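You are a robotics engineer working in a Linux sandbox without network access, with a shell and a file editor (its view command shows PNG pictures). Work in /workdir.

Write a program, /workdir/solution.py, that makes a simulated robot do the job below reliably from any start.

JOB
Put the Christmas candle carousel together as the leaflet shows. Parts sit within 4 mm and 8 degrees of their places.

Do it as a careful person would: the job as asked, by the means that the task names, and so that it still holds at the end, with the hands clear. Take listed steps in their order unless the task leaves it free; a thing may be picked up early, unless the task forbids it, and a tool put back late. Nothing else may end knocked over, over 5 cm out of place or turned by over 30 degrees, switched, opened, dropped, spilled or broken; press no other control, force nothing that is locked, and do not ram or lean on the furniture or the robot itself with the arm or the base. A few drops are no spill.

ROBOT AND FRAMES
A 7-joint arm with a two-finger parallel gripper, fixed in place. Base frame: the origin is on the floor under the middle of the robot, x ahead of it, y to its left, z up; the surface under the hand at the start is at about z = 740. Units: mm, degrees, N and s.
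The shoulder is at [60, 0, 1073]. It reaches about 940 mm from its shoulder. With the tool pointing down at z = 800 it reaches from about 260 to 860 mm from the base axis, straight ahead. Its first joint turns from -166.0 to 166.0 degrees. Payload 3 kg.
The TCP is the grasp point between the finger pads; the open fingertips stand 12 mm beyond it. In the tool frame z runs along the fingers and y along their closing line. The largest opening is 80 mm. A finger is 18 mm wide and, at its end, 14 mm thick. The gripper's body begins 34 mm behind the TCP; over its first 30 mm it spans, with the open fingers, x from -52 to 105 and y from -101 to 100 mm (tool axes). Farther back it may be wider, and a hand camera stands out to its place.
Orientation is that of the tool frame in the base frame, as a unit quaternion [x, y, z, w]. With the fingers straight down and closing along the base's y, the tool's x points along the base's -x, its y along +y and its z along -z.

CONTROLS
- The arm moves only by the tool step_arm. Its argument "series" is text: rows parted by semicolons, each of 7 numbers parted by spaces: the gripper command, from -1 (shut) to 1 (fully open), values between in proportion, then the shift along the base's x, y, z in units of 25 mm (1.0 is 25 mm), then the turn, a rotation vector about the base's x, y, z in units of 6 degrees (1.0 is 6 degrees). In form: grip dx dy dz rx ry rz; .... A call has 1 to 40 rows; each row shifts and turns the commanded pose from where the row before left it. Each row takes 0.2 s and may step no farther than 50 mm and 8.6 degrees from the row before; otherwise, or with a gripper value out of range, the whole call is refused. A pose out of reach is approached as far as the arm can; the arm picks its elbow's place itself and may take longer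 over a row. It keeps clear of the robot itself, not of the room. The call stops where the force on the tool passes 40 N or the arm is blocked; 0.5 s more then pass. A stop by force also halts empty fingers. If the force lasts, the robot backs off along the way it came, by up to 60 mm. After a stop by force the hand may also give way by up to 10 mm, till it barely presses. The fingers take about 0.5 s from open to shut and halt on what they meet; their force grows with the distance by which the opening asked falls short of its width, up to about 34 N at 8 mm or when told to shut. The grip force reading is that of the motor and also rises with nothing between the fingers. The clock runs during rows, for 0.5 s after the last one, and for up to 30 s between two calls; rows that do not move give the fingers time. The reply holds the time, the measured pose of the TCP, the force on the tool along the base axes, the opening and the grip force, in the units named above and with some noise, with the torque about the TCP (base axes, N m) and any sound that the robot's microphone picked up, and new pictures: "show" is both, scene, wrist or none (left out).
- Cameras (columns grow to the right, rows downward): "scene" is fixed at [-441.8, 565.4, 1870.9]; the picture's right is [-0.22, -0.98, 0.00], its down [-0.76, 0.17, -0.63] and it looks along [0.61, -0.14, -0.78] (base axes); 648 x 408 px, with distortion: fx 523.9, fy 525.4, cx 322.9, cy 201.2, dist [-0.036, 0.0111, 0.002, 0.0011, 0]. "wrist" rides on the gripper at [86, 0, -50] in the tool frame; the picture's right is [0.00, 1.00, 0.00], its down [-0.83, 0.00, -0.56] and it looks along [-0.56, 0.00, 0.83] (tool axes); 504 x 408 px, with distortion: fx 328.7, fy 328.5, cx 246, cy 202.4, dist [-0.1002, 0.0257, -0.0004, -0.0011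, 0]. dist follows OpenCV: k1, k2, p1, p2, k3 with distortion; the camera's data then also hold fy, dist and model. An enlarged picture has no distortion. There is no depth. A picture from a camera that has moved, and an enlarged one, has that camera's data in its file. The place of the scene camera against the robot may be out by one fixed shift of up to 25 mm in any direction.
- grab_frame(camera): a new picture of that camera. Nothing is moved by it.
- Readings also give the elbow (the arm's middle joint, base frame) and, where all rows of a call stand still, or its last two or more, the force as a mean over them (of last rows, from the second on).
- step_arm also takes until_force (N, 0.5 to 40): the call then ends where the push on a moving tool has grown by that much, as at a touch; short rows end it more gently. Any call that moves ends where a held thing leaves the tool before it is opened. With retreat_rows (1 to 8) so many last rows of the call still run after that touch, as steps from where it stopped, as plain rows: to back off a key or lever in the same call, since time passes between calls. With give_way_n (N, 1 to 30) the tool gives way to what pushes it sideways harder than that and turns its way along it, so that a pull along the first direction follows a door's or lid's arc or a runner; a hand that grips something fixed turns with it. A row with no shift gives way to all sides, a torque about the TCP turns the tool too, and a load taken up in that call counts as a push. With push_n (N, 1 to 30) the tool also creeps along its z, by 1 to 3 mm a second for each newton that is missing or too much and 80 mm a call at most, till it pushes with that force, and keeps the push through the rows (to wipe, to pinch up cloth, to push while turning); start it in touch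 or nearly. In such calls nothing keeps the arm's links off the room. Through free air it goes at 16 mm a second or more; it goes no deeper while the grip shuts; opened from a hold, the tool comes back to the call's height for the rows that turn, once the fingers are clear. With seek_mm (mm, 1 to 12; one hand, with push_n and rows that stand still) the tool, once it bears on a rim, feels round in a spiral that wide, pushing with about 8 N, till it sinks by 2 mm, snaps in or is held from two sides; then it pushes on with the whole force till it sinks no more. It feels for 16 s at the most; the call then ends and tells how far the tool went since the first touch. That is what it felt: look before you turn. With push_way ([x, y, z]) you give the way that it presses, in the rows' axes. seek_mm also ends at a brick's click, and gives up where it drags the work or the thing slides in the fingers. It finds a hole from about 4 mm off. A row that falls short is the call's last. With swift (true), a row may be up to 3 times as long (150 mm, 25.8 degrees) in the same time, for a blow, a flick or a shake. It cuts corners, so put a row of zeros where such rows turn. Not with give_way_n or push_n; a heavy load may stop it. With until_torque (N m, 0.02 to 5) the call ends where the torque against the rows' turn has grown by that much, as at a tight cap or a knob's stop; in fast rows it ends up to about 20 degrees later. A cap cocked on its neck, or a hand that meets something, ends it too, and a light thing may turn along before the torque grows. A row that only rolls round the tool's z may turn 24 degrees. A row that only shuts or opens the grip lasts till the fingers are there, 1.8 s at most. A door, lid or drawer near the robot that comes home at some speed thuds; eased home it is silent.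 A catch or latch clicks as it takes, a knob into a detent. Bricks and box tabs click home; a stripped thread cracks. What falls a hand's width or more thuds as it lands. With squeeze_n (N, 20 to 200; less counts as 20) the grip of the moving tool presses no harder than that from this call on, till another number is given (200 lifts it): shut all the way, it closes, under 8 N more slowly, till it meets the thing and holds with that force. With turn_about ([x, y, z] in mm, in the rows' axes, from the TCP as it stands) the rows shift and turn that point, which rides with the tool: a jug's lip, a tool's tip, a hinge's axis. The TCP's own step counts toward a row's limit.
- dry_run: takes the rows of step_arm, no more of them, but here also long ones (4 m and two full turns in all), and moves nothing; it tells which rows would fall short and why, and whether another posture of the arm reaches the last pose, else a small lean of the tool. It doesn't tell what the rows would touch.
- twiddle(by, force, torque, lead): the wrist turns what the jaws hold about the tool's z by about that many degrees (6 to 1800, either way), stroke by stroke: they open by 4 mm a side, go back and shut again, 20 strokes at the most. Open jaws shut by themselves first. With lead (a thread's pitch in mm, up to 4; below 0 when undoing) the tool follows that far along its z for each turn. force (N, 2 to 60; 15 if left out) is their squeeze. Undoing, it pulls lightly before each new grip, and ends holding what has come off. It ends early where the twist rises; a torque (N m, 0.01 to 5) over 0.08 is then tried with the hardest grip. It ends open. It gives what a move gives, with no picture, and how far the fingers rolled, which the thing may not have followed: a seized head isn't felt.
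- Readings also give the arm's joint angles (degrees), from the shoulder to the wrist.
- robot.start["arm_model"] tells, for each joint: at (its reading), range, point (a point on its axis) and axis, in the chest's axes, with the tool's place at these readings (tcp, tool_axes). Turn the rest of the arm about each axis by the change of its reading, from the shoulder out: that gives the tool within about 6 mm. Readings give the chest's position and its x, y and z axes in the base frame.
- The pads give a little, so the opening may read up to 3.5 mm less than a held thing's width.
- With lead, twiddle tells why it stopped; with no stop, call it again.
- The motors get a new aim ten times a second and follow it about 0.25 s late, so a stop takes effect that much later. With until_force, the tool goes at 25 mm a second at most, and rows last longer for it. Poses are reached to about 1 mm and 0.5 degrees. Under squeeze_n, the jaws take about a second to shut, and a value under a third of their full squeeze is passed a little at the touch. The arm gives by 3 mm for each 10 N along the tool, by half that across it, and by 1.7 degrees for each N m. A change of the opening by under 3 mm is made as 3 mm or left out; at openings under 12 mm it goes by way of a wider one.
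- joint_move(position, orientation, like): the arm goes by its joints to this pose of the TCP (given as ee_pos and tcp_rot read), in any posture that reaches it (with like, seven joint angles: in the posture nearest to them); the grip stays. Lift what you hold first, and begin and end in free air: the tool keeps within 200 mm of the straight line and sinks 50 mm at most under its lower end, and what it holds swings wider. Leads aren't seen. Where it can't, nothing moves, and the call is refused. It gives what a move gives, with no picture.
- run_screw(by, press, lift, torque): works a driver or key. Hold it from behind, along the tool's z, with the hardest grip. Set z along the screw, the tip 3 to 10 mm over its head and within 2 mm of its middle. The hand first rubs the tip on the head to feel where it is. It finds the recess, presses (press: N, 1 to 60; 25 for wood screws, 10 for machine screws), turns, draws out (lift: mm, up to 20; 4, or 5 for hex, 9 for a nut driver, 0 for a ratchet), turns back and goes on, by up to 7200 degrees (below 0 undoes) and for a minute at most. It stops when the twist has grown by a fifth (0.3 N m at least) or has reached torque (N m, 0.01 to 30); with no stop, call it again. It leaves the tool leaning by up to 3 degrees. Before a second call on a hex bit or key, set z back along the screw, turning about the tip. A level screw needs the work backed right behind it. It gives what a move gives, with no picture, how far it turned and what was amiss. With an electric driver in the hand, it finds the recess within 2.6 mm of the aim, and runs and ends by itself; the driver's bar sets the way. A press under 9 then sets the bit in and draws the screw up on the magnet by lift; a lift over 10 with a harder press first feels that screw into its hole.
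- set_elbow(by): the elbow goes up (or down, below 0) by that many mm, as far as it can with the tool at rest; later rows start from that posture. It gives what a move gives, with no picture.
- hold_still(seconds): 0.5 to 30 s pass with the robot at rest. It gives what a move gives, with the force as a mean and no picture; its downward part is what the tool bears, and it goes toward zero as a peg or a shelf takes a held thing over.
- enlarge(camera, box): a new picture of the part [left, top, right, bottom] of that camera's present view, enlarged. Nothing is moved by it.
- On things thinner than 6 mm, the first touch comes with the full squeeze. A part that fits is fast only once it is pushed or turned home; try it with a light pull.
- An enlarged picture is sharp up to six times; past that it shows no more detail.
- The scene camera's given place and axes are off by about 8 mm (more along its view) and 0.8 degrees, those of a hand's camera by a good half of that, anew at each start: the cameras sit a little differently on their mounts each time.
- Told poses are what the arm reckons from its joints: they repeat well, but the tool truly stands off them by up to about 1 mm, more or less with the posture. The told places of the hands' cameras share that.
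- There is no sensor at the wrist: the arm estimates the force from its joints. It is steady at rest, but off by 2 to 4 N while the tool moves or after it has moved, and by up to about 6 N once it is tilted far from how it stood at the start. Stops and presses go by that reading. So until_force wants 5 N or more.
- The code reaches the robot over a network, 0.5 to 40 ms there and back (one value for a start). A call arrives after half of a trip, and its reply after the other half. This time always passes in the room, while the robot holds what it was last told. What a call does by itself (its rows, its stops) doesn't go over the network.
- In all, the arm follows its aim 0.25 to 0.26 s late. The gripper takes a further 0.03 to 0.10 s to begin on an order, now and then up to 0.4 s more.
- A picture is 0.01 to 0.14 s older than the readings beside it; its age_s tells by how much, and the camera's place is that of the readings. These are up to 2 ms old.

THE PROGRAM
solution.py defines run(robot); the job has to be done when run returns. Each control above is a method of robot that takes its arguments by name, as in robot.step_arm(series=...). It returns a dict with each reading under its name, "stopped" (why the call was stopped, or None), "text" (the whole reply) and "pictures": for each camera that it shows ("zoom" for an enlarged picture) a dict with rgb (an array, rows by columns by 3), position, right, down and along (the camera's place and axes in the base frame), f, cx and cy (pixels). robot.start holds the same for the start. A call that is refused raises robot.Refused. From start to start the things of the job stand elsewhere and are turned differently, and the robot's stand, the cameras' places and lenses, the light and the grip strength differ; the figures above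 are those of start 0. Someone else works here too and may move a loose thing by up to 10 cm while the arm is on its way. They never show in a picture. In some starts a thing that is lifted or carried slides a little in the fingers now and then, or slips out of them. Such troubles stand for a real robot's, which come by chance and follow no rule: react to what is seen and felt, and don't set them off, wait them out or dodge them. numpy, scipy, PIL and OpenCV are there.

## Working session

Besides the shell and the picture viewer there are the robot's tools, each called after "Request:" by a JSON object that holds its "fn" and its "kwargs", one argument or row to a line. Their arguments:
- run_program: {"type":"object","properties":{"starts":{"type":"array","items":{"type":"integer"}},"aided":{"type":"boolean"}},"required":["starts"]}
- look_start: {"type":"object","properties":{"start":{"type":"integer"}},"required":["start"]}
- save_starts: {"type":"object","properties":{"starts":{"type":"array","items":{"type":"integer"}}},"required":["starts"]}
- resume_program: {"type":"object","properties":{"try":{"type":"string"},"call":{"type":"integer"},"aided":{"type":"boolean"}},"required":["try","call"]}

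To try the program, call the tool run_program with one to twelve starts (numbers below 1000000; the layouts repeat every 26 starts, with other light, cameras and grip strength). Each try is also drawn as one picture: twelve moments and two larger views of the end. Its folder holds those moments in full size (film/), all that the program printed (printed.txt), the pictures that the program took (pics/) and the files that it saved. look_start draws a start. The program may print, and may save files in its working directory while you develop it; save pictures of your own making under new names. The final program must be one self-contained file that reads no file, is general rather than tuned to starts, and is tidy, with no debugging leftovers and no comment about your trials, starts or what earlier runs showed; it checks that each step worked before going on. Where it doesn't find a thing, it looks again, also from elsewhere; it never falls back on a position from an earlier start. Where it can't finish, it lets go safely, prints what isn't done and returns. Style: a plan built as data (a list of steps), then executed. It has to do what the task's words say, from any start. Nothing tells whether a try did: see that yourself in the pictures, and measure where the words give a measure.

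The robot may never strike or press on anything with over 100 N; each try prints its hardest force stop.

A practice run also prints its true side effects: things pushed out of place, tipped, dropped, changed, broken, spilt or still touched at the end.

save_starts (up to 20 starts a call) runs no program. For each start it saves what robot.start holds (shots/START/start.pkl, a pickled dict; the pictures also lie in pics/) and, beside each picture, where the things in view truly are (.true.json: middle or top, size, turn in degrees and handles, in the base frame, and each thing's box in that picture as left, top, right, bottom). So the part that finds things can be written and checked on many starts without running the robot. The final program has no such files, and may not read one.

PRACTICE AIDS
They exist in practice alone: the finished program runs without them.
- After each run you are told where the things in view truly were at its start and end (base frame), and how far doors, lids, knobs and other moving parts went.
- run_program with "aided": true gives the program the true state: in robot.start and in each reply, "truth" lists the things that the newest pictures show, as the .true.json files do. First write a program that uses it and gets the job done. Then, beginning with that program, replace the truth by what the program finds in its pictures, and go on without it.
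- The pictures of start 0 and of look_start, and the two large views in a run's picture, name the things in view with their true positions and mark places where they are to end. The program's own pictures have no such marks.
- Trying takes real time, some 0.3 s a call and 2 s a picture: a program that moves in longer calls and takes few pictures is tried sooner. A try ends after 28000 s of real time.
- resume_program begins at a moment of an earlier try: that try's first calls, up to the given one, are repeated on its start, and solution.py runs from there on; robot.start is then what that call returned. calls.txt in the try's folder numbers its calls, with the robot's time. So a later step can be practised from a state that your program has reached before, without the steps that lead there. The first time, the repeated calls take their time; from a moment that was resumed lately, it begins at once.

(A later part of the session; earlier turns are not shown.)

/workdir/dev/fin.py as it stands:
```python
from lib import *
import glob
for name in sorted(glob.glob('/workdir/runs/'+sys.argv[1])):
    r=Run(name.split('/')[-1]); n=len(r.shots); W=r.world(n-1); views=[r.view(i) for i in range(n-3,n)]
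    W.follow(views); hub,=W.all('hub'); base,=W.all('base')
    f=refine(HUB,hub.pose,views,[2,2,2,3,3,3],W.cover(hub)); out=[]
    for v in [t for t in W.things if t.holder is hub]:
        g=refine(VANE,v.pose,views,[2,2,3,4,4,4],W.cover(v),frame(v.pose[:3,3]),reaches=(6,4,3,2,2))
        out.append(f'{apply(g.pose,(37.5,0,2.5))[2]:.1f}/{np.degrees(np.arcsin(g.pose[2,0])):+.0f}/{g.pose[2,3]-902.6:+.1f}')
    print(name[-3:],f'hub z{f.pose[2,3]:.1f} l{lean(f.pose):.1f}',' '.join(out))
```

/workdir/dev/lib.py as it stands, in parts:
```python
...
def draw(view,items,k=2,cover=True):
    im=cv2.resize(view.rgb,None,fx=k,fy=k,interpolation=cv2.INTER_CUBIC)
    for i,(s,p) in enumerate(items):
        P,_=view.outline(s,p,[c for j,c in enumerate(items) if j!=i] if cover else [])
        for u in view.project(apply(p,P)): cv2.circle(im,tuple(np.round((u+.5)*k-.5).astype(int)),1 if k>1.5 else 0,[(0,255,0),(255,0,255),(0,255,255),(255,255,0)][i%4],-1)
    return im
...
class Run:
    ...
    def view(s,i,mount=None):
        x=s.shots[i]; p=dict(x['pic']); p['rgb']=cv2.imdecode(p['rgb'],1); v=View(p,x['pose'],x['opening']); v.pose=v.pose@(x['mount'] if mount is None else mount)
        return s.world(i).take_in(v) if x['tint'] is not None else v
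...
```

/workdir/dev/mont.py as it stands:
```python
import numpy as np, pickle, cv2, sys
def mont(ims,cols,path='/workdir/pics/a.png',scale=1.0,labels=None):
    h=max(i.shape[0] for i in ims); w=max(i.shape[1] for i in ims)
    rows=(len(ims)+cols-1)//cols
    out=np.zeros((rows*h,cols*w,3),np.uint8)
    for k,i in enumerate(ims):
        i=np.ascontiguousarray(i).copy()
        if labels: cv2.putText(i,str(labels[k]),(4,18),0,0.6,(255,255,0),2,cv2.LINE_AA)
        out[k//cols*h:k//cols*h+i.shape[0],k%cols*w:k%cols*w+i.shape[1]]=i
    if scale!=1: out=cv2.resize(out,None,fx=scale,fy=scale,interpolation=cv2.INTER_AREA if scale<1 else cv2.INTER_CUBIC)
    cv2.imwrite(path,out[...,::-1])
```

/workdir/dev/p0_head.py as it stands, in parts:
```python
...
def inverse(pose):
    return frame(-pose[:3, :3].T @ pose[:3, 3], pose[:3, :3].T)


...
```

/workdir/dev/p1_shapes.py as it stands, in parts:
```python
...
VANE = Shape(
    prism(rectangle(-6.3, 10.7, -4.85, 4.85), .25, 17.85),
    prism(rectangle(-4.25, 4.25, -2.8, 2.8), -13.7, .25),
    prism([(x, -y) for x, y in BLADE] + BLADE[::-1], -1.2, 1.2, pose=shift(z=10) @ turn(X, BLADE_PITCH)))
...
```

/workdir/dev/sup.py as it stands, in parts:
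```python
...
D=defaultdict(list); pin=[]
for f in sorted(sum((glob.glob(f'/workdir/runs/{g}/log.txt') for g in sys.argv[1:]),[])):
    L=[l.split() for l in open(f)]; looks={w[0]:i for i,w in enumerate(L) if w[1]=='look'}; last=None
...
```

Request:
{"fn": "run_program", "kwargs": {
  "starts": [151,157,159,160,161,162,163,164,165,166,167,168]
}}

```text
start 151: the program ran to its end; ended at 1058 s after 733 calls; force stops 0; side effects: none; picture: runs/034_start151/film.png
truly, at the start (base frame, mm): carousel base middle [417.0, 417.0, 768.0], turned -45.0 degrees; carousel turntable middle [374.0, 645.0, 813.0], turned -50.0 degrees; wooden tree middle [272.0, 719.0, 769.0], turned 157.0 degrees; wooden tree middle [-2.0, 670.0, 769.0], turned 102.0 degrees; wooden snowman middle [500.0, 82.0, 764.0], turned 81.0 degrees; carousel post middle [110.0, 668.0, 811.0], turned -40.0 degrees; carousel candle middle [194.0, 596.0, 781.0], turned -40.0 degrees; carousel post middle [152.0, 632.0, 811.0], turned -40.0 degrees; carousel candle middle [236.0, 560.0, 781.0], turned -40.0 degrees; carousel bridge middle [118.0, 505.0, 746.0], turned -69.0 degrees; fan hub middle [369.0, 238.0, 762.0], turned 111.0 degrees; fan vane middle [608.0, 310.0, 752.0], turned 35.0 degrees; fan vane middle [823.0, 113.0, 751.0], turned -68.0 degrees; fan vane middle [777.0, 296.0, 752.0], turned -26.0 degrees; fan vane middle [645.0, 425.0, 752.0], turned 93.0 degrees; fan vane middle [533.0, 194.0, 752.0], turned 114.0 degrees
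truly, at the end (base frame, mm): carousel base middle [417.0, 417.0, 768.0], turned -45.0 degrees; carousel turntable middle [417.0, 417.0, 837.0], turned -104.0 degrees; wooden tree middle [425.0, 450.0, 801.0], turned 128.0 degrees; wooden tree middle [385.0, 408.0, 801.0], turned 148.0 degrees; wooden snowman middle [442.0, 394.0, 796.0], turned 51.0 degrees; carousel post middle [469.0, 365.0, 813.0], turned -120.0 degrees; carousel candle middle [472.0, 473.0, 799.0], turned 46.0 degrees; carousel post middle [365.0, 470.0, 813.0], turned -30.0 degrees; carousel candle middle [362.0, 362.0, 799.0], turned -74.0 degrees; carousel bridge middle [418.0, 417.0, 857.0], turned -45.0 degrees; fan hub middle [417.0, 418.0, 907.0], turned 136.0 degrees; fan vane middle [403.0, 360.0, 904.0], turned -104.0 degrees; fan vane middle [361.0, 401.0, 904.0], turned -164.0 degrees; fan vane middle [460.0, 377.0, 904.0], turned -44.0 degrees; fan vane middle [374.0, 458.0, 904.0], turned 136.0 degrees; fan vane middle [431.0, 475.0, 904.0], turned 76.0 degrees
 733 END cpu 315.71 wall 3561.49 | ['The carousel is put together.'] | drops: [] | troubles 1

start 157: the program ran to its end; ended at 999 s after 706 calls; force stops 0; side effects: none; picture: runs/034_start157/film.png
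truly, at the start (base frame, mm): carousel base middle [478.0, -5.0, 768.0], turned -12.0 degrees; carousel turntable middle [611.0, 246.0, 813.0], turned 14.0 degrees; wooden tree middle [486.0, 465.0, 769.0], turned 29.0 degrees; wooden tree middle [738.0, 408.0, 769.0], turned 79.0 degrees; wooden snowman middle [319.0, 45.0, 764.0], turned -54.0 degrees; carousel post middle [451.0, 362.0, 811.0], turned -106.0 degrees; carousel candle middle [421.0, 255.0, 781.0], turned -106.0 degrees; carousel post middle [436.0, 309.0, 811.0], turned -106.0 degrees; carousel candle middle [406.0, 203.0, 781.0], turned -106.0 degrees; carousel bridge middle [303.0, 290.0, 746.0], turned 109.0 degrees; fan hub middle [387.0, -366.0, 762.0], turned 177.0 degrees; fan vane middle [332.0, -199.0, 752.0], turned 162.0 degrees; fan vane middle [678.0, 116.0, 752.0], turned 43.0 degrees; fan vane middle [559.0, -224.0, 751.0], turned 55.0 degrees; fan vane middle [356.0, -453.0, 751.0], turned -158.0 degrees; fan vane middle [620.0, -320.0, 752.0], turned -4.0 degrees
truly, at the end (base frame, mm): carousel base middle [478.0, -5.0, 768.0], turned -12.0 degrees; carousel turntable middle [478.0, -5.0, 837.0], turned -11.0 degrees; wooden tree middle [500.0, 21.0, 801.0], turned -12.0 degrees; wooden tree middle [445.0, 1.0, 801.0], turned 68.0 degrees; wooden snowman middle [490.0, -38.0, 796.0], turned -95.0 degrees; carousel post middle [550.0, -20.0, 813.0], turned -131.0 degrees; carousel candle middle [462.0, -81.0, 799.0], turned -87.0 degrees; carousel post middle [406.0, 11.0, 813.0], turned -132.0 degrees; carousel candle middle [494.0, 71.0, 799.0], turned -117.0 degrees; carousel bridge middle [477.0, -4.0, 857.0], turned -12.0 degrees; fan hub middle [479.0, -5.0, 907.0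], turned -133.0 degrees; fan vane middle [518.0, 39.0, 904.0], turned 47.0 degrees; fan vane middle [536.0, -18.0, 904.0], turned -13.0 degrees; fan vane middle [496.0, -61.0, 904.0], turned -73.0 degrees; fan vane middle [439.0, -48.0, 904.0], turned -133.0 degrees; fan vane middle [421.0, 8.0, 904.0], turned 167.0 degrees
 706 END cpu 281.87 wall 3493.07 | ['The carousel is put together.'] | drops: [] | troubles 1

start 159: the program ran to its end; ended at 983 s after 686 calls; force stops 0; side effects: none; picture: runs/034_start159/film.png
truly, at the start (base frame, mm): carousel base middle [428.0, 442.0, 768.0], turned -50.0 degrees; carousel turntable middle [303.0, 704.0, 813.0], turned -49.0 degrees; wooden tree middle [315.0, 565.0, 769.0], turned 38.0 degrees; wooden tree middle [190.0, 691.0, 769.0], turned 94.0 degrees; wooden snowman middle [807.0, 108.0, 764.0], turned -170.0 degrees; carousel post middle [117.0, 651.0, 811.0], turned -48.0 degrees; carousel candle middle [191.0, 568.0, 781.0], turned -48.0 degrees; carousel post middle [154.0, 610.0, 811.0], turned -48.0 degrees; carousel candle middle [227.0, 527.0, 781.0], turned -48.0 degrees; carousel bridge middle [111.0, 491.0, 746.0], turned -47.0 degrees; fan hub middle [628.0, 354.0, 762.0], turned 103.0 degrees; fan vane middle [576.0, 147.0, 752.0], turned -47.0 degrees; fan vane middle [282.0, 254.0, 741.0], turned -5.0 degrees; fan vane middle [449.0, 221.0, 752.0], turned 51.0 degrees; fan vane middle [694.0, 237.0, 752.0], turned 105.0 degrees; fan vane middle [633.0, 43.0, 752.0], turned 171.0 degrees
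truly, at the end (base frame, mm): carousel base middle [428.0, 442.0, 768.0], turned -50.0 degrees; carousel turntable middle [428.0, 441.0, 837.0], turned -108.0 degrees; wooden tree middle [439.0, 473.0, 801.0], turned 80.0 degrees; wooden tree middle [395.0, 434.0, 801.0], turned 166.0 degrees; wooden snowman middle [451.0, 416.0, 796.0], turned 155.0 degrees; carousel post middle [380.0, 498.0, 813.0], turned -50.0 degrees; carousel candle middle [487.0, 492.0, 799.0], turned 44.0 degrees; carousel post middle [476.0, 385.0, 813.0], turned -50.0 degrees; carousel candle middle [368.0, 391.0, 799.0], turned -63.0 degrees; carousel bridge middle [428.0, 441.0, 857.0], turned -50.0 degrees; fan hub middle [428.0, 442.0, 907.0], turned 132.0 degrees; fan vane middle [371.0, 430.0, 904.0], turned -168.0 degrees; fan vane middle [410.0, 385.0, 904.0], turned -108.0 degrees; fan vane middle [447.0, 498.0, 904.0], turned 72.0 degrees; fan vane middle [389.0, 486.0, 904.0], turned 132.0 degrees; fan vane middle [486.0, 453.0, 904.0], turned 12.0 degrees
 686 END cpu 284.90 wall 3414.69 | ['The carousel is put together.'] | drops: [] | troubles 0

start 160: the program ran to its end; ended at 1123 s after 768 calls; force stops 0; side effects: none; picture: runs/034_start160/film.png
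truly, at the start (base frame, mm): carousel base middle [523.0, 381.0, 768.0], turned -49.0 degrees; carousel turntable middle [400.0, 567.0, 813.0], turned 45.0 degrees; wooden tree middle [351.0, 315.0, 769.0], turned 16.0 degrees; wooden tree middle [375.0, 724.0, 769.0], turned 75.0 degrees; wooden snowman middle [428.0, 89.0, 764.0], turned -9.0 degrees; carousel post middle [193.0, 557.0, 811.0], turned -44.0 degrees; carousel candle middle [273.0, 480.0, 781.0], turned -44.0 degrees; carousel post middle [233.0, 519.0, 811.0], turned -44.0 degrees; carousel candle middle [313.0, 442.0, 781.0], turned -44.0 degrees; carousel bridge middle [116.0, 509.0, 746.0], turned 132.0 degrees; fan hub middle [510.0, 133.0, 762.0], turned 43.0 degrees; fan vane middle [899.0, 79.0, 752.0], turned -114.0 degrees; fan vane middle [740.0, 307.0, 751.0], turned -22.0 degrees; fan vane middle [706.0, -84.0, 752.0], turned -83.0 degrees; fan vane middle [437.0, 213.0, 751.0], turned 93.0 degrees; fan vane middle [682.0, 260.0, 752.0], turned -54.0 degrees
truly, at the end (base frame, mm): carousel base middle [522.0, 381.0, 768.0], turned -49.0 degrees; carousel turntable middle [523.0, 381.0, 837.0], turned 11.0 degrees; wooden tree middle [534.0, 413.0, 801.0], turned 11.0 degrees; wooden tree middle [489.0, 375.0, 801.0], turned -95.0 degrees; wooden snowman middle [545.0, 356.0, 796.0], turned -102.0 degrees; carousel post middle [474.0, 437.0, 813.0], turned -112.0 degrees; carousel post middle [571.0, 325.0, 813.0], turned -124.0 degrees; carousel candle middle [463.0, 330.0, 799.0], turned -78.0 degrees; carousel bridge middle [522.0, 381.0, 857.0], turned 131.0 degrees; fan hub middle [523.0, 382.0, 907.0], turned 69.0 degrees; fan vane middle [560.0, 336.0, 904.0], turned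 -51.0 degrees; fan vane middle [544.0, 437.0, 904.0], turned 69.0 degrees; fan vane middle [502.0, 326.0, 904.0], turned -111.0 degrees; fan vane middle [581.0, 391.0, 904.0], turned 9.0 degrees; fan vane middle [464.0, 372.0, 904.0], turned -171.0 degrees; fan vane middle [485.0, 427.0, 904.0], turned 129.0 degrees
 768 END cpu 312.59 wall 3633.63 | ['The carousel is put together.'] | drops: [] | troubles 3

start 161: the program ran to its end; ended at 1179 s after 788 calls; force stops 0; side effects: none; picture: runs/034_start161/film.png
truly, at the start (base frame, mm): carousel base middle [544.0, 362.0, 768.0], turned -44.0 degrees; carousel turntable middle [528.0, 669.0, 813.0], turned -94.0 degrees; wooden tree middle [173.0, 550.0, 769.0], turned 154.0 degrees; wooden tree middle [396.0, 585.0, 769.0], turned 170.0 degrees; wooden snowman middle [824.0, 209.0, 764.0], turned 164.0 degrees; carousel post middle [262.0, 567.0, 811.0], turned -44.0 degrees; carousel candle middle [341.0, 489.0, 781.0], turned -44.0 degrees; carousel post middle [301.0, 528.0, 811.0], turned -44.0 degrees; carousel candle middle [381.0, 451.0, 781.0], turned -44.0 degrees; carousel bridge middle [278.0, 413.0, 746.0], turned 143.0 degrees; fan hub middle [584.0, 126.0, 762.0], turned -90.0 degrees; fan vane middle [772.0, 337.0, 752.0], turned 96.0 degrees; fan vane middle [482.0, 175.0, 752.0], turned -177.0 degrees; fan vane middle [716.0, 76.0, 751.0], turned -54.0 degrees; fan vane middle [907.0, -68.0, 751.0], turned 6.0 degrees; fan vane middle [732.0, -44.0, 752.0], turned -149.0 degrees
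truly, at the end (base frame, mm): carousel base middle [544.0, 362.0, 768.0], turned -44.0 degrees; carousel turntable middle [544.0, 362.0, 837.0], turned -103.0 degrees; wooden tree middle [512.0, 352.0, 801.0], turned -173.0 degrees; wooden tree middle [552.0, 395.0, 801.0], turned 142.0 degrees; wooden snowman middle [570.0, 339.0, 796.0], turned 31.0 degrees; carousel post middle [597.0, 311.0, 813.0], turned -118.0 degrees; carousel candle middle [598.0, 419.0, 799.0], turned -12.0 degrees; carousel post middle [490.0, 414.0, 813.0], turned -103.0 degrees; carousel candle middle [490.0, 306.0, 799.0], turned -88.0 degrees; carousel bridge middle [544.0, 362.0, 857.0], turned 136.0 degrees; fan hub middle [545.0, 363.0, 907.0], turned -47.0 degrees; fan vane middle [562.0, 419.0, 904.0], turned 73.0 degrees; fan vane middle [504.0, 405.0, 904.0], turned 133.0 degrees; fan vane middle [527.0, 306.0, 904.0], turned -107.0 degrees; fan vane middle [585.0, 320.0, 904.0], turned -47.0 degrees; fan vane middle [487.0, 349.0, 904.0], turned -167.0 degrees
 788 END cpu 383.98 wall 3733.15 | ['The carousel is put together.'] | drops: [] | troubles 3

start 162: the program ran to its end; ended at 983 s after 706 calls; force stops 0; side effects: none; picture: runs/034_start162/film.png
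truly, at the start (base frame, mm): carousel base middle [342.0, 410.0, 768.0], turned 129.0 degrees; carousel turntable middle [250.0, 674.0, 813.0], turned -180.0 degrees; wooden tree middle [451.0, 543.0, 769.0], turned -127.0 degrees; wooden tree middle [62.0, 821.0, 769.0], turned -108.0 degrees; wooden snowman middle [505.0, -13.0, 764.0], turned -130.0 degrees; carousel post middle [38.0, 664.0, 811.0], turned -48.0 degrees; carousel candle middle [113.0, 582.0, 781.0], turned -48.0 degrees; carousel post middle [75.0, 623.0, 811.0], turned -48.0 degrees; carousel candle middle [149.0, 541.0, 781.0], turned -48.0 degrees; carousel bridge middle [63.0, 487.0, 746.0], turned -49.0 degrees; fan hub middle [394.0, 157.0, 762.0], turned 119.0 degrees; fan vane middle [480.0, 300.0, 764.0], turned 47.0 degrees; fan vane middle [691.0, 436.0, 751.0], turned 13.0 degrees; fan vane middle [619.0, 319.0, 752.0], turned -43.0 degrees; fan vane middle [615.0, -49.0, 752.0], turned -117.0 degrees; fan vane middle [492.0, 84.0, 752.0], turned -146.0 degrees
truly, at the end (base frame, mm): carousel base middle [342.0, 410.0, 768.0], turned 129.0 degrees; carousel turntable middle [342.0, 410.0, 837.0], turned 131.0 degrees; wooden tree middle [353.0, 441.0, 801.0], turned -86.0 degrees; wooden tree middle [309.0, 403.0, 801.0], turned 172.0 degrees; wooden snowman middle [365.0, 384.0, 796.0], turned -153.0 degrees; carousel post middle [389.0, 352.0, 813.0], turned -51.0 degrees; carousel candle middle [282.0, 360.0, 799.0], turned 41.0 degrees; carousel post middle [296.0, 467.0, 813.0], turned -51.0 degrees; carousel candle middle [403.0, 459.0, 799.0], turned -67.0 degrees; carousel bridge middle [343.0, 409.0, 857.0], turned -51.0 degrees; fan hub middle [342.0, 410.0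, 907.0], turned 132.0 degrees; fan vane middle [324.0, 354.0, 904.0], turned -108.0 degrees; fan vane middle [360.0, 466.0, 904.0], turned 72.0 degrees; fan vane middle [382.0, 366.0, 904.0], turned -48.0 degrees; fan vane middle [285.0, 398.0, 904.0], turned -168.0 degrees; fan vane middle [303.0, 454.0, 904.0], turned 132.0 degrees
 706 END cpu 262.26 wall 3337.25 | ['The carousel is put together.'] | drops: [] | troubles 1

start 163: the program ran to its end; ended at 1113 s after 770 calls; force stops 1, the hardest at 40 N; side effects: none; picture: runs/034_start163/film.png
truly, at the start (base frame, mm): carousel base middle [417.0, 417.0, 768.0], turned -45.0 degrees; carousel turntable middle [429.0, 647.0, 813.0], turned 45.0 degrees; wooden tree middle [280.0, 739.0, 769.0], turned -97.0 degrees; wooden tree middle [252.0, 609.0, 769.0], turned -30.0 degrees; wooden snowman middle [344.0, 268.0, 764.0], turned -178.0 degrees; carousel post middle [106.0, 643.0, 811.0], turned -43.0 degrees; carousel candle middle [187.0, 567.0, 781.0], turned -43.0 degrees; carousel post middle [146.0, 605.0, 811.0], turned -43.0 degrees; carousel candle middle [227.0, 529.0, 781.0], turned -43.0 degrees; carousel bridge middle [121.0, 502.0, 746.0], turned -34.0 degrees; fan hub middle [230.0, 368.0, 762.0], turned -101.0 degrees; fan vane middle [426.0, 224.0, 752.0], turned 39.0 degrees; fan vane middle [603.0, 98.0, 752.0], turned 140.0 degrees; fan vane middle [613.0, 487.0, 752.0], turned -122.0 degrees; fan vane middle [804.0, 139.0, 751.0], turned -17.0 degrees; fan vane middle [746.0, 346.0, 752.0], turned 59.0 degrees
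truly, at the end (base frame, mm): carousel base middle [417.0, 417.0, 768.0], turned -45.0 degrees; carousel turntable middle [417.0, 417.0, 837.0], turned 16.0 degrees; wooden tree middle [385.0, 408.0, 801.0], turned 68.0 degrees; wooden tree middle [425.0, 450.0, 801.0], turned 28.0 degrees; wooden snowman middle [442.0, 393.0, 796.0], turned 122.0 degrees; carousel post middle [470.0, 364.0, 813.0], turned -135.0 degrees; carousel candle middle [472.0, 472.0, 799.0], turned 48.0 degrees; carousel post middle [365.0, 469.0, 813.0], turned -30.0 degrees; carousel candle middle [362.0, 362.0, 799.0], turned -74.0 degrees; carousel bridge middle [418.0, 417.0, 857.0], turned -45.0 degrees; fan hub middle [418.0, 417.0, 907.0], turned -104.0 degrees; fan vane middle [375.0, 458.0, 904.0], turned 136.0 degrees; fan vane middle [474.0, 434.0, 904.0], turned 16.0 degrees; fan vane middle [403.0, 360.0, 904.0], turned -104.0 degrees; fan vane middle [432.0, 475.0, 904.0], turned 76.0 degrees; fan vane middle [460.0, 376.0, 904.0], turned -44.0 degrees
 770 END cpu 343.38 wall 3623.02 | ['The carousel is put together.'] | drops: [] | troubles 3

start 164: the program ran to its end; ended at 828 s after 625 calls; force stops 0; side effects: none; picture: runs/034_start164/film.png
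truly, at the start (base frame, mm): carousel base middle [356.0, 348.0, 768.0], turned -138.0 degrees; carousel turntable middle [291.0, 714.0, 813.0], turned -24.0 degrees; wooden tree middle [381.0, 557.0, 769.0], turned 153.0 degrees; wooden tree middle [151.0, 803.0, 769.0], turned 80.0 degrees; wooden snowman middle [694.0, 379.0, 764.0], turned 25.0 degrees; carousel post middle [105.0, 646.0, 811.0], turned -52.0 degrees; carousel candle middle [175.0, 559.0, 781.0], turned -52.0 degrees; carousel post middle [140.0, 603.0, 811.0], turned -52.0 degrees; carousel candle middle [209.0, 516.0, 781.0], turned -52.0 degrees; carousel bridge middle [82.0, 504.0, 746.0], turned -32.0 degrees; fan hub middle [472.0, 172.0, 762.0], turned -169.0 degrees; fan vane middle [774.0, 316.0, 752.0], turned -50.0 degrees; fan vane middle [576.0, 274.0, 764.0], turned 44.0 degrees; fan vane middle [532.0, 81.0, 751.0], turned -8.0 degrees; fan vane middle [583.0, 501.0, 752.0], turned -12.0 degrees; fan vane middle [806.0, 123.0, 751.0], turned -86.0 degrees
truly, at the end (base frame, mm): carousel base middle [356.0, 348.0, 768.0], turned -138.0 degrees; carousel turntable middle [356.0, 348.0, 837.0], turned -77.0 degrees; wooden tree middle [348.0, 381.0, 801.0], turned 151.0 degrees; wooden tree middle [332.0, 324.0, 801.0], turned 50.0 degrees; wooden snowman middle [390.0, 338.0, 796.0], turned 9.0 degrees; carousel post middle [301.0, 299.0, 813.0], turned -65.0 degrees; carousel candle middle [409.0, 290.0, 799.0], turned -32.0 degrees; carousel post middle [411.0, 398.0, 813.0], turned -55.0 degrees; carousel candle middle [304.0, 406.0, 799.0], turned -32.0 degrees; carousel bridge middle [356.0, 349.0, 857.0], turned -138.0 degrees; fan hub middle [356.0, 348.0, 907.0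], turned -138.0 degrees; fan vane middle [300.0, 366.0, 904.0], turned 162.0 degrees; fan vane middle [400.0, 388.0, 904.0], turned 42.0 degrees; fan vane middle [344.0, 406.0, 904.0], turned 102.0 degrees; fan vane middle [369.0, 291.0, 904.0], turned -78.0 degrees; fan vane middle [412.0, 330.0, 904.0], turned -18.0 degrees
 625 END cpu 175.43 wall 2833.63 | ['The carousel is put together.'] | drops: [] | troubles 0

start 165: the program ran to its end; ended at 972 s after 683 calls; force stops 0; side effects: none; picture: runs/034_start165/film.png
truly, at the start (base frame, mm): carousel base middle [537.0, 385.0, 768.0], turned 136.0 degrees; carousel turntable middle [449.0, 554.0, 813.0], turned -50.0 degrees; wooden tree middle [392.0, 685.0, 769.0], turned 175.0 degrees; wooden tree middle [165.0, 681.0, 769.0], turned -81.0 degrees; wooden snowman middle [898.0, 279.0, 764.0], turned 76.0 degrees; carousel post middle [273.0, 583.0, 811.0], turned -44.0 degrees; carousel candle middle [352.0, 505.0, 781.0], turned -44.0 degrees; carousel post middle [312.0, 544.0, 811.0], turned -44.0 degrees; carousel candle middle [392.0, 467.0, 781.0], turned -44.0 degrees; carousel bridge middle [215.0, 472.0, 746.0], turned -19.0 degrees; fan hub middle [468.0, 218.0, 762.0], turned 170.0 degrees; fan vane middle [759.0, 285.0, 752.0], turned 15.0 degrees; fan vane middle [848.0, 190.0, 751.0], turned 127.0 degrees; fan vane middle [568.0, 99.0, 752.0], turned -74.0 degrees; fan vane middle [768.0, -66.0, 752.0], turned 85.0 degrees; fan vane middle [590.0, 187.0, 752.0], turned 128.0 degrees
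truly, at the end (base frame, mm): carousel base middle [537.0, 385.0, 768.0], turned 136.0 degrees; carousel turntable middle [537.0, 385.0, 837.0], turned -104.0 degrees; wooden tree middle [505.0, 375.0, 801.0], turned -34.0 degrees; wooden tree middle [545.0, 418.0, 801.0], turned -125.0 degrees; wooden snowman middle [562.0, 362.0, 796.0], turned -148.0 degrees; carousel post middle [591.0, 334.0, 813.0], turned -119.0 degrees; carousel candle middle [591.0, 441.0, 799.0], turned -13.0 degrees; carousel post middle [484.0, 436.0, 813.0], turned -103.0 degrees; carousel candle middle [484.0, 328.0, 799.0], turned -88.0 degrees; carousel bridge middle [537.0, 386.0, 857.0], turned 136.0 degrees; fan hub middle [538.0, 385.0, 907.0], turned -162.0 degrees; fan vane middle [594.0, 404.0, 904.0], turned 18.0 degrees; fan vane middle [581.0, 346.0, 904.0], turned -42.0 degrees; fan vane middle [526.0, 327.0, 904.0], turned -102.0 degrees; fan vane middle [481.0, 367.0, 904.0], turned -162.0 degrees; fan vane middle [550.0, 443.0, 904.0], turned 78.0 degrees
 683 END cpu 267.13 wall 3285.44 | ['The carousel is put together.'] | drops: [] | troubles 1

start 166: the program ran to its end; ended at 987 s after 707 calls; force stops 0; side effects: none; picture: runs/034_start166/film.png
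truly, at the start (base frame, mm): carousel base middle [556.0, 449.0, 768.0], turned -47.0 degrees; carousel turntable middle [449.0, 729.0, 813.0], turned 48.0 degrees; wooden tree middle [503.0, 658.0, 769.0], turned -22.0 degrees; wooden tree middle [256.0, 457.0, 769.0], turned 51.0 degrees; wooden snowman middle [606.0, 274.0, 764.0], turned -124.0 degrees; carousel post middle [242.0, 628.0, 811.0], turned -32.0 degrees; carousel candle middle [336.0, 569.0, 781.0], turned -32.0 degrees; carousel post middle [289.0, 598.0, 811.0], turned -32.0 degrees; carousel candle middle [382.0, 539.0, 781.0], turned -32.0 degrees; carousel bridge middle [354.0, 374.0, 746.0], turned 148.0 degrees; fan hub middle [747.0, 399.0, 762.0], turned -42.0 degrees; fan vane middle [698.0, 125.0, 752.0], turned 2.0 degrees; fan vane middle [755.0, 263.0, 764.0], turned 56.0 degrees; fan vane middle [912.0, 81.0, 758.0], turned 65.0 degrees; fan vane middle [484.0, 269.0, 751.0], turned -41.0 degrees; fan vane middle [849.0, 330.0, 752.0], turned -2.0 degrees
truly, at the end (base frame, mm): carousel base middle [556.0, 449.0, 768.0], turned -47.0 degrees; carousel turntable middle [556.0, 449.0, 837.0], turned 13.0 degrees; wooden tree middle [523.0, 441.0, 801.0], turned 36.0 degrees; wooden tree middle [566.0, 482.0, 801.0], turned 34.0 degrees; wooden snowman middle [580.0, 424.0, 796.0], turned -156.0 degrees; carousel post middle [505.0, 502.0, 813.0], turned -16.0 degrees; carousel candle middle [612.0, 502.0, 799.0], turned -16.0 degrees; carousel post middle [607.0, 395.0, 813.0], turned -91.0 degrees; carousel candle middle [499.0, 395.0, 799.0], turned -76.0 degrees; carousel bridge middle [556.0, 448.0, 857.0], turned -46.0 degrees; fan hub middle [556.0, 448.0, 907.0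], turned -46.0 degrees; fan vane middle [514.0, 490.0, 904.0], turned 134.0 degrees; fan vane middle [613.0, 463.0, 904.0], turned 14.0 degrees; fan vane middle [572.0, 505.0, 904.0], turned 74.0 degrees; fan vane middle [499.0, 434.0, 904.0], turned -166.0 degrees; fan vane middle [540.0, 391.0, 904.0], turned -106.0 degrees
 707 END cpu 270.32 wall 3410.37 | ['The carousel is put together.'] | drops: [] | troubles 2

start 167: the program ran to its end; ended at 1126 s after 764 calls; force stops 0; side effects: none; picture: runs/034_start167/film.png
truly, at the start (base frame, mm): carousel base middle [407.0, 418.0, 768.0], turned -45.0 degrees; carousel turntable middle [296.0, 629.0, 813.0], turned -59.0 degrees; wooden tree middle [550.0, 502.0, 769.0], turned 177.0 degrees; wooden tree middle [471.0, 575.0, 769.0], turned 3.0 degrees; wooden snowman middle [814.0, 277.0, 764.0], turned -58.0 degrees; carousel post middle [92.0, 626.0, 811.0], turned -33.0 degrees; carousel candle middle [185.0, 565.0, 781.0], turned -33.0 degrees; carousel post middle [138.0, 596.0, 811.0], turned -33.0 degrees; carousel candle middle [231.0, 535.0, 781.0], turned -33.0 degrees; carousel bridge middle [336.0, 792.0, 746.0], turned -46.0 degrees; fan hub middle [434.0, 185.0, 762.0], turned 52.0 degrees; fan vane middle [275.0, 310.0, 751.0], turned -121.0 degrees; fan vane middle [633.0, 398.0, 751.0], turned 14.0 degrees; fan vane middle [718.0, 323.0, 752.0], turned -97.0 degrees; fan vane middle [843.0, 103.0, 752.0], turned 54.0 degrees; fan vane middle [640.0, 44.0, 752.0], turned -63.0 degrees
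truly, at the end (base frame, mm): carousel base middle [406.0, 418.0, 768.0], turned -45.0 degrees; carousel turntable middle [407.0, 417.0, 837.0], turned -105.0 degrees; wooden tree middle [416.0, 450.0, 801.0], turned 177.0 degrees; wooden tree middle [374.0, 409.0, 801.0], turned 108.0 degrees; wooden snowman middle [431.0, 393.0, 796.0], turned 152.0 degrees; carousel post middle [354.0, 470.0, 813.0], turned -30.0 degrees; carousel candle middle [462.0, 473.0, 799.0], turned 46.0 degrees; carousel post middle [458.0, 365.0, 813.0], turned -120.0 degrees; carousel candle middle [351.0, 362.0, 799.0], turned -74.0 degrees; carousel bridge middle [407.0, 417.0, 857.0], turned 135.0 degrees; fan hub middle [407.0, 418.0, 907.0], turned 76.0 degrees; fan vane middle [393.0, 361.0, 904.0], turned -104.0 degrees; fan vane middle [464.0, 434.0, 904.0], turned 16.0 degrees; fan vane middle [365.0, 459.0, 904.0], turned 136.0 degrees; fan vane middle [350.0, 402.0, 904.0], turned -164.0 degrees; fan vane middle [449.0, 376.0, 904.0], turned -44.0 degrees
 764 END cpu 324.36 wall 3664.22 | ['The carousel is put together.'] | drops: [] | troubles 1

start 168: the program ran to its end; ended at 1054 s after 738 calls; force stops 0; side effects: none; picture: runs/034_start168/film.png
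truly, at the start (base frame, mm): carousel base middle [534.0, 357.0, 768.0], turned -46.0 degrees; carousel turntable middle [485.0, 602.0, 813.0], turned -120.0 degrees; wooden tree middle [573.0, 698.0, 769.0], turned 24.0 degrees; wooden tree middle [623.0, 577.0, 769.0], turned -6.0 degrees; wooden snowman middle [474.0, 213.0, 764.0], turned 150.0 degrees; carousel post middle [254.0, 587.0, 811.0], turned -41.0 degrees; carousel candle middle [338.0, 513.0, 781.0], turned -41.0 degrees; carousel post middle [296.0, 550.0, 811.0], turned -41.0 degrees; carousel candle middle [379.0, 477.0, 781.0], turned -41.0 degrees; carousel bridge middle [236.0, 460.0, 746.0], turned -64.0 degrees; fan hub middle [806.0, 290.0, 762.0], turned 125.0 degrees; fan vane middle [771.0, -57.0, 751.0], turned -14.0 degrees; fan vane middle [689.0, 442.0, 752.0], turned -124.0 degrees; fan vane middle [927.0, 182.0, 752.0], turned -77.0 degrees; fan vane middle [786.0, 158.0, 764.0], turned 40.0 degrees; fan vane middle [654.0, 29.0, 752.0], turned 127.0 degrees
truly, at the end (base frame, mm): carousel base middle [534.0, 357.0, 768.0], turned -46.0 degrees; carousel turntable middle [534.0, 357.0, 837.0], turned -106.0 degrees; wooden tree middle [501.0, 348.0, 801.0], turned -52.0 degrees; wooden tree middle [543.0, 389.0, 801.0], turned -158.0 degrees; wooden snowman middle [558.0, 332.0, 796.0], turned 104.0 degrees; carousel post middle [585.0, 304.0, 813.0], turned -121.0 degrees; carousel candle middle [590.0, 411.0, 799.0], turned -15.0 degrees; carousel post middle [482.0, 410.0, 813.0], turned -106.0 degrees; carousel candle middle [478.0, 303.0, 799.0], turned -89.0 degrees; carousel bridge middle [534.0, 357.0, 857.0], turned -46.0 degrees; fan hub middle [534.0, 357.0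, 907.0], turned 135.0 degrees; fan vane middle [519.0, 300.0, 904.0], turned -105.0 degrees; fan vane middle [492.0, 399.0, 904.0], turned 135.0 degrees; fan vane middle [549.0, 414.0, 904.0], turned 75.0 degrees; fan vane middle [591.0, 372.0, 904.0], turned 15.0 degrees; fan vane middle [575.0, 315.0, 904.0], turned -45.0 degrees
 738 END cpu 305.68 wall 3573.23 | ['The carousel is put together.'] | drops: [] | troubles 2
```

```bash
cd /workdir/dev; ./tr '034*' | sed 's#/workdir/runs/034_start##;s#/log.txt##' | cut -c1-140; ls ../runs/034_start160/film | tail -4; python3 fin.py '034*' 2>&1 | tail -13 | cut -c1-200
```

```text
151: 502 something has been moved
151: 578 unload (732.4 137.7 755.1|-132.0 0.0 -28.0)
157: 630 STOP step_arm stopped in row 3: the held thing left the tool
157: 631 the vane slipped out of the fingers
159: 260 STOP step_arm stopped in row 3: it sank and bears again, or 
160:  54 STOP step_arm stopped in row 1: the held thing left the tool
160:  77 something has been moved
160: 356 something has been moved
160: 402 STOP step_arm stopped in row 2: the held thing left the tool
160: 403 the hub slipped out of the fingers
161: 109 unload (496.6 508.9 753.2|145.3 -7.8 -112.5)
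161: 124 the vane is not where it was
161: 503 something has been moved
161: 628 something has been moved
162:  52 something has been moved
163:  81 STOP step_arm stopped in row 3: the held thing left the tool
163:  82 the vane slipped out of the fingers
163: 101 STOP step_arm stopped in row 1: the force on the tool passed
163: 127 STOP step_arm stopped in row 2: the held thing left the tool
163: 128 the turntable slipped out of the fingers
163: 699 something has been moved
165:  53 STOP step_arm stopped in row 1: the held thing left the tool
165: 365 something has been moved
166: 130 the snowman is not where it was
166: 544 something has been moved
167: 150 the turntable is not where it was
167: 324 STOP step_arm stopped in row 3: it sank and bears again, or 
168: 297 something has been moved
168: 604 something has been moved
168: 614 unload (724.7 20.6 746.0|-177.6 -12.6 -79.9)
08_658s.png
09_902s.png
10_1004s.png
11_1123s.png
151 hub z885.8 l1.6 903.8/-3/+0.4 904.5/-2/+1.0 904.0/-2/+0.3 903.7/-2/+0.1 903.9/-3/+0.9 904.1/-3/+0.7
157 hub z884.1 l2.4 902.1/-3/-1.0 901.9/-3/-1.6 902.7/-3/-0.4 902.4/-2/-1.1 902.3/-3/-1.1 902.5/-3/-0.8
159 hub z884.4 l0.9 902.6/-3/-0.6 902.8/-3/-0.4 902.8/-3/-0.6 903.3/-2/-0.2 903.5/-3/+0.3 903.3/-3/+0.5
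160 hub z885.3 l0.6 903.9/-2/+0.4 903.6/-3/+0.2 903.5/-3/+0.2 903.6/-3/+0.3 903.8/-3/+0.5 903.7/-2/+0.2
161 hub z884.7 l0.5 903.0/-3/-0.4 902.9/-3/-0.1 903.2/-3/+0.0 903.2/-2/-0.4 902.7/-3/-0.6 902.6/-2/-0.9
162 hub z884.8 l0.7 903.2/-3/-0.1 903.2/-3/-0.1 903.8/-4/+1.4 903.3/-2/-0.4 902.4/-3/-0.6 903.7/-4/+1.0
163 hub z884.9 l0.4 903.5/-3/+0.0 903.5/-3/+0.3 903.5/-3/+0.3 903.8/-3/+0.5 903.6/-3/+0.4 903.6/-3/+0.2
164 hub z884.6 l0.8 903.0/-3/-0.4 903.1/-3/-0.3 903.2/-3/-0.2 903.2/-3/-0.1 903.0/-3/-0.1 903.1/-3/-0.1
165 hub z885.1 l1.2 903.4/-3/+0.2 903.3/-3/-0.1 903.1/-3/-0.4 903.0/-2/-0.5 903.5/-3/+0.2 903.5/-2/-0.1
166 hub z884.4 l0.2 903.0/-3/-0.2 902.9/-3/-0.5 902.8/-3/-0.6 902.8/-3/-0.4 902.8/-3/-0.5 902.9/-3/-0.6
167 hub z884.6 l0.5 903.2/-3/+0.2 903.1/-3/-0.2 903.4/-2/-0.1 903.3/-3/-0.0 902.9/-2/-0.6 902.8/-3/-0.3
168 hub z884.9 l1.2 903.4/-3/-0.0 903.5/-2/-0.0 903.3/-3/+0.1 903.8/-3/+0.5 903.7/-3/+0.5 903.7/-3/+0.2
```

View /workdir/runs/034_start160/film.png

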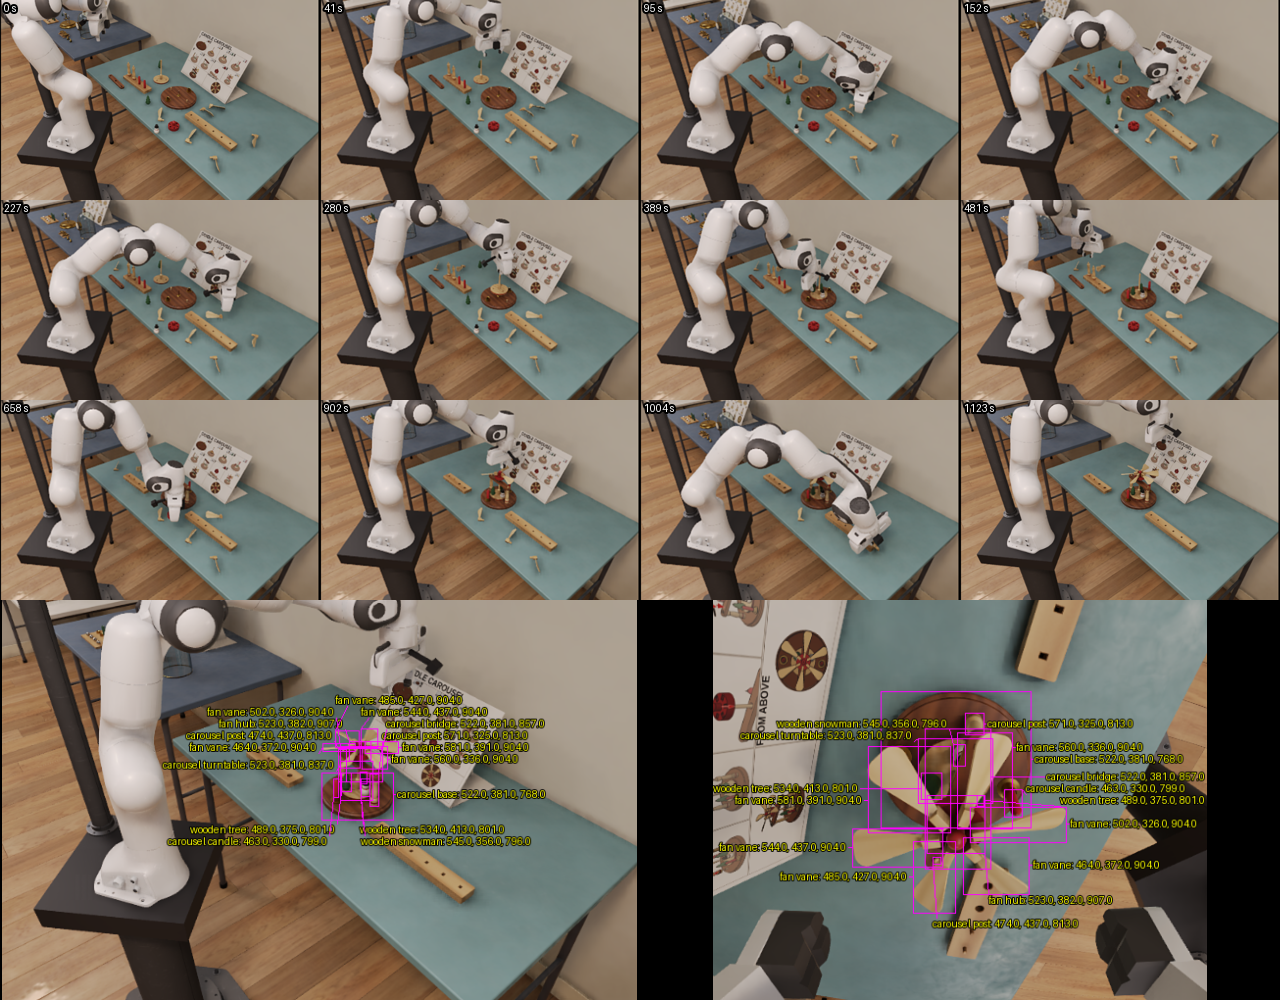

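```bash
cd /workdir/dev; grep "inspect candle" ../runs/034_start160/log.txt; ./lg 034_start160 44 80 | cut -c1-175; echo; ./lg 034_start165 44 66 | cut -c1-175; echo; ./lg 034_start163 72 112 | cut -c1-175; python3 - <<'E'
from lib import *
r=Run('034_start160'); n=len(r.shots); mont([r.view(i).rgb[::-1,::-1] for i in range(n-3,n)],3)
E
```

```text
 768 inspect candle 0.69 75 1.21
 768 inspect candle 0.75 60 -0.37
#13   45 calibrate [-3.1 -0.4  9.2 -0.2  0.1  0.4] 0.71
  45 move vane 2.40 8.72 (704.6 317.3 745.5|-21.6 -6.9 -79.9) tool (764.4 295.6 767.8|163.8 0.0 157.3)
#14   49   sight vane (703.8 317.7 745.6|-21.3 -6.1 -79.4) 0.81 296
  54 STOP step_arm stopped in row 1: the held thing left the tool; the commanded pose is now the measured one [763.6 296.6 771.2]
  55   gripped 2.10 (763.7 296.7 771.6|164.1 0.1 157.4)
  59   sight vane (695.3 287.1 807.8|-18.4 -7.6 -95.3) 0.63 259
#15   65   sight vane (83.8 650.3 790.9|90.1 -9.4 -90.6) 0.67 261
#16   70 move vane 32 4.45 (658.0 287.4 745.6|-53.8 -9.4 -90.0) tool (660.2 287.8 754.8|-53.8 0.0 -180.0)
#17   77   sight vane (657.9 287.9 746.0|-53.7 -8.7 -90.2) 0.86 270
  77 TROUBLE something has been moved

#13   45 calibrate [ 1.5  2.6 -4.7  0.2  0.4  0.3] 0.71
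  45 move vane 2.40 17.15 (872.9 162.7 745.6|127.2 -6.9 -79.9) tool (832.3 211.1 771.6|133.8 11.9 -174.1)
#14   50   sight vane (872.7 162.6 745.5|126.9 -6.6 -79.4) 0.72 290
  53 STOP step_arm stopped in row 1: the held thing left the tool; the commanded pose is now the measured one [831.7 211.4 773.3]
  56   gripped 2.00 (831.8 211.6 775.9|133.7 12.0 -174.4)
  60   sight vane (884.5 172.8 814.8|131.0 -8.4 -112.3) 0.61 62
#15   66   sight vane (44.4 725.1 790.8|-89.6 -9.7 -90.2) 0.56 62
  66   slid (-0.8 -23.9 -13.0|20.2 -10.6 -1.5) 0.57 75
#16 

#17   77   sight vane (629.5 519.9 745.8|-121.5 -9.1 -90.0) 0.79 271
  80   gripped 31.10 (631.0 518.0 754.7|-121.4 -0.1 179.8)
  81 STOP step_arm stopped in row 3: the held thing left the tool; the commanded pose is now the measured one [631.2 518.  779.9]
  82 TROUBLE the vane slipped out of the fingers
#18 #19 #20   93 follow (417.5 416.9 740.3|135.1 0.0 0.0) 0.77 1643
  93 move vane 2.40 8.73 (632.6 519.0 745.3|-144.3 -6.8 -80.0) tool (582.0 480.4 767.5|-139.0 0.0 -157.3)
#21   97   sight vane (632.8 519.5 745.1|-144.1 -6.3 -79.3) 0.86 295
 101 STOP step_arm stopped in row 1: the force on the tool passed its limit at 40 N (the readings are from after the stop); the command
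 103   gripped 2.10 (583.4 481.4 773.3|-138.7 0.1 -157.0)
 107   sight vane (613.1 541.0 807.7|-142.2 -7.6 -95.3) 0.60 86
 107   slid (0.2 -2.4 -2.3|1.2 -0.7 -0.0) 0.71 89
#22  112   sight vane (686.6 421.4 791.5|-149.6 -9.5 -90.1) 0.73 88
#23 
```

View /workdir/pics/a.png

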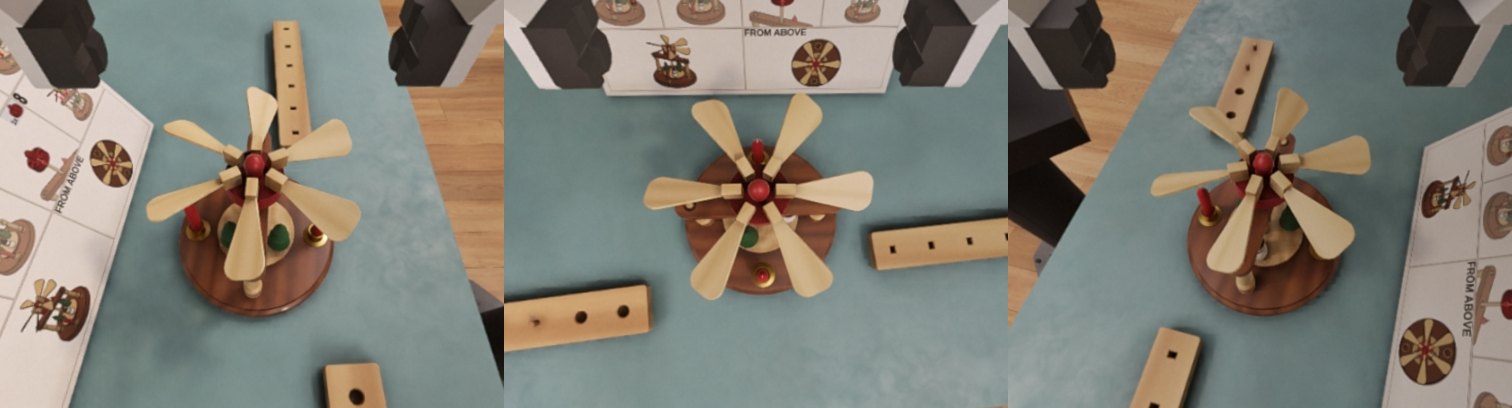

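```bash
cd /workdir/dev; sed -n '98,105p' ../runs/034_start163/calls.txt | cut -c1-200; sed -n '51,56p' ../runs/034_start160/calls.txt | cut -c1-160; python3 - <<'E'
from lib import *
r=Run('034_start165'); ims=[]
a=[inverse(r.shots[15]['pose'])@p for n,p,h in r.shots[15]['things'] if h=='hand'][0]
for i in (15,16):
    v=r.view(i); b=[p for n,p,h in r.shots[i]['things'] if h=='hand'][0]
    ims.append(draw(v,[(VANE,b),(VANE,r.shots[i]['pose']@a)],1.5,False)[::-1,::-1])
mont(ims,2)
E
./lg 034_start165 66 80 | cut -c1-170; grep -n "move vane" ../runs/034_start165/log.txt | cut -c1-110 | head -8
```

```text
98 203.3 s step_arm
99 205.4 s step_arm
100 206.9 s step_arm
101 208.0 s step_arm
102 208.7 s step_arm
103 209.4 s step_arm
104 210.5 s step_arm
105 211.4 s step_arm
51 98.3 s step_arm
52 99.6 s step_arm
53 100.9 s step_arm
54 101.6 s step_arm
55 102.9 s step_arm
56 104.0 s step_arm
  66   sight vane (44.4 725.1 790.8|-89.6 -9.7 -90.2) 0.56 62
  66   slid (-0.8 -23.9 -13.0|20.2 -10.6 -1.5) 0.57 75
#16   71 move turntable 8 0.13 (449.2 554.0 740.0|70.3 0.0 0.0) tool (449.2 554.0 865.0|-94.7 0.0 -180.0)
#17   75   sight turntable (449.1 553.7 740.0|70.7 0.0 0.0) 0.73 657
  78   gripped 8.10 (449.5 553.7 865.3|-94.2 -0.1 -179.9)
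39:  45 move vane 2.40 17.15 (872.9 162.7 745.6|127.2 -6.9 -79.9) tool (832.3 211.1 771.6|133.8 11.9 -174.1)
230: 340 move vane 32 3.27 (768.4 -102.9 745.8|84.6 -9.4 -89.9) tool (766.5 -101.8 755.0|84.6 0.0 180.0)
238: 361 move vane 9.40 0.92 (849.7 41.7 754.4|128.0 0.0 -28.0) tool (839.6 36.4 775.6|128.0 0.0 152.0)
246: 375 move vane 9.40 0.93 (849.9 43.5 755.0|130.8 -0.2 -28.4) tool (840.0 37.4 776.1|130.8 -0.2 151.6)
266: 407 move vane 32 3.26 (44.9 725.3 745.8|-90.0 -9.4 -90.0) tool (46.9 724.4 755.0|-90.0 0.0 -180.0)
274: 430 move vane 9.40 1.18 (849.7 41.7 754.4|128.0 0.0 -28.0) tool (839.6 36.3 775.6|128.0 0.0 152.0)
293: 461 move vane 32 3.75 (615.6 159.9 745.8|128.5 -9.3 -89.7) tool (613.4 159.5 755.0|128.6 0.0 180.0)
301: 484 move vane 9.40 1.45 (849.9 41.9 754.4|128.0 0.0 -28.0) tool (839.7 36.5 775.6|-52.0 0.0 -152.0)
```

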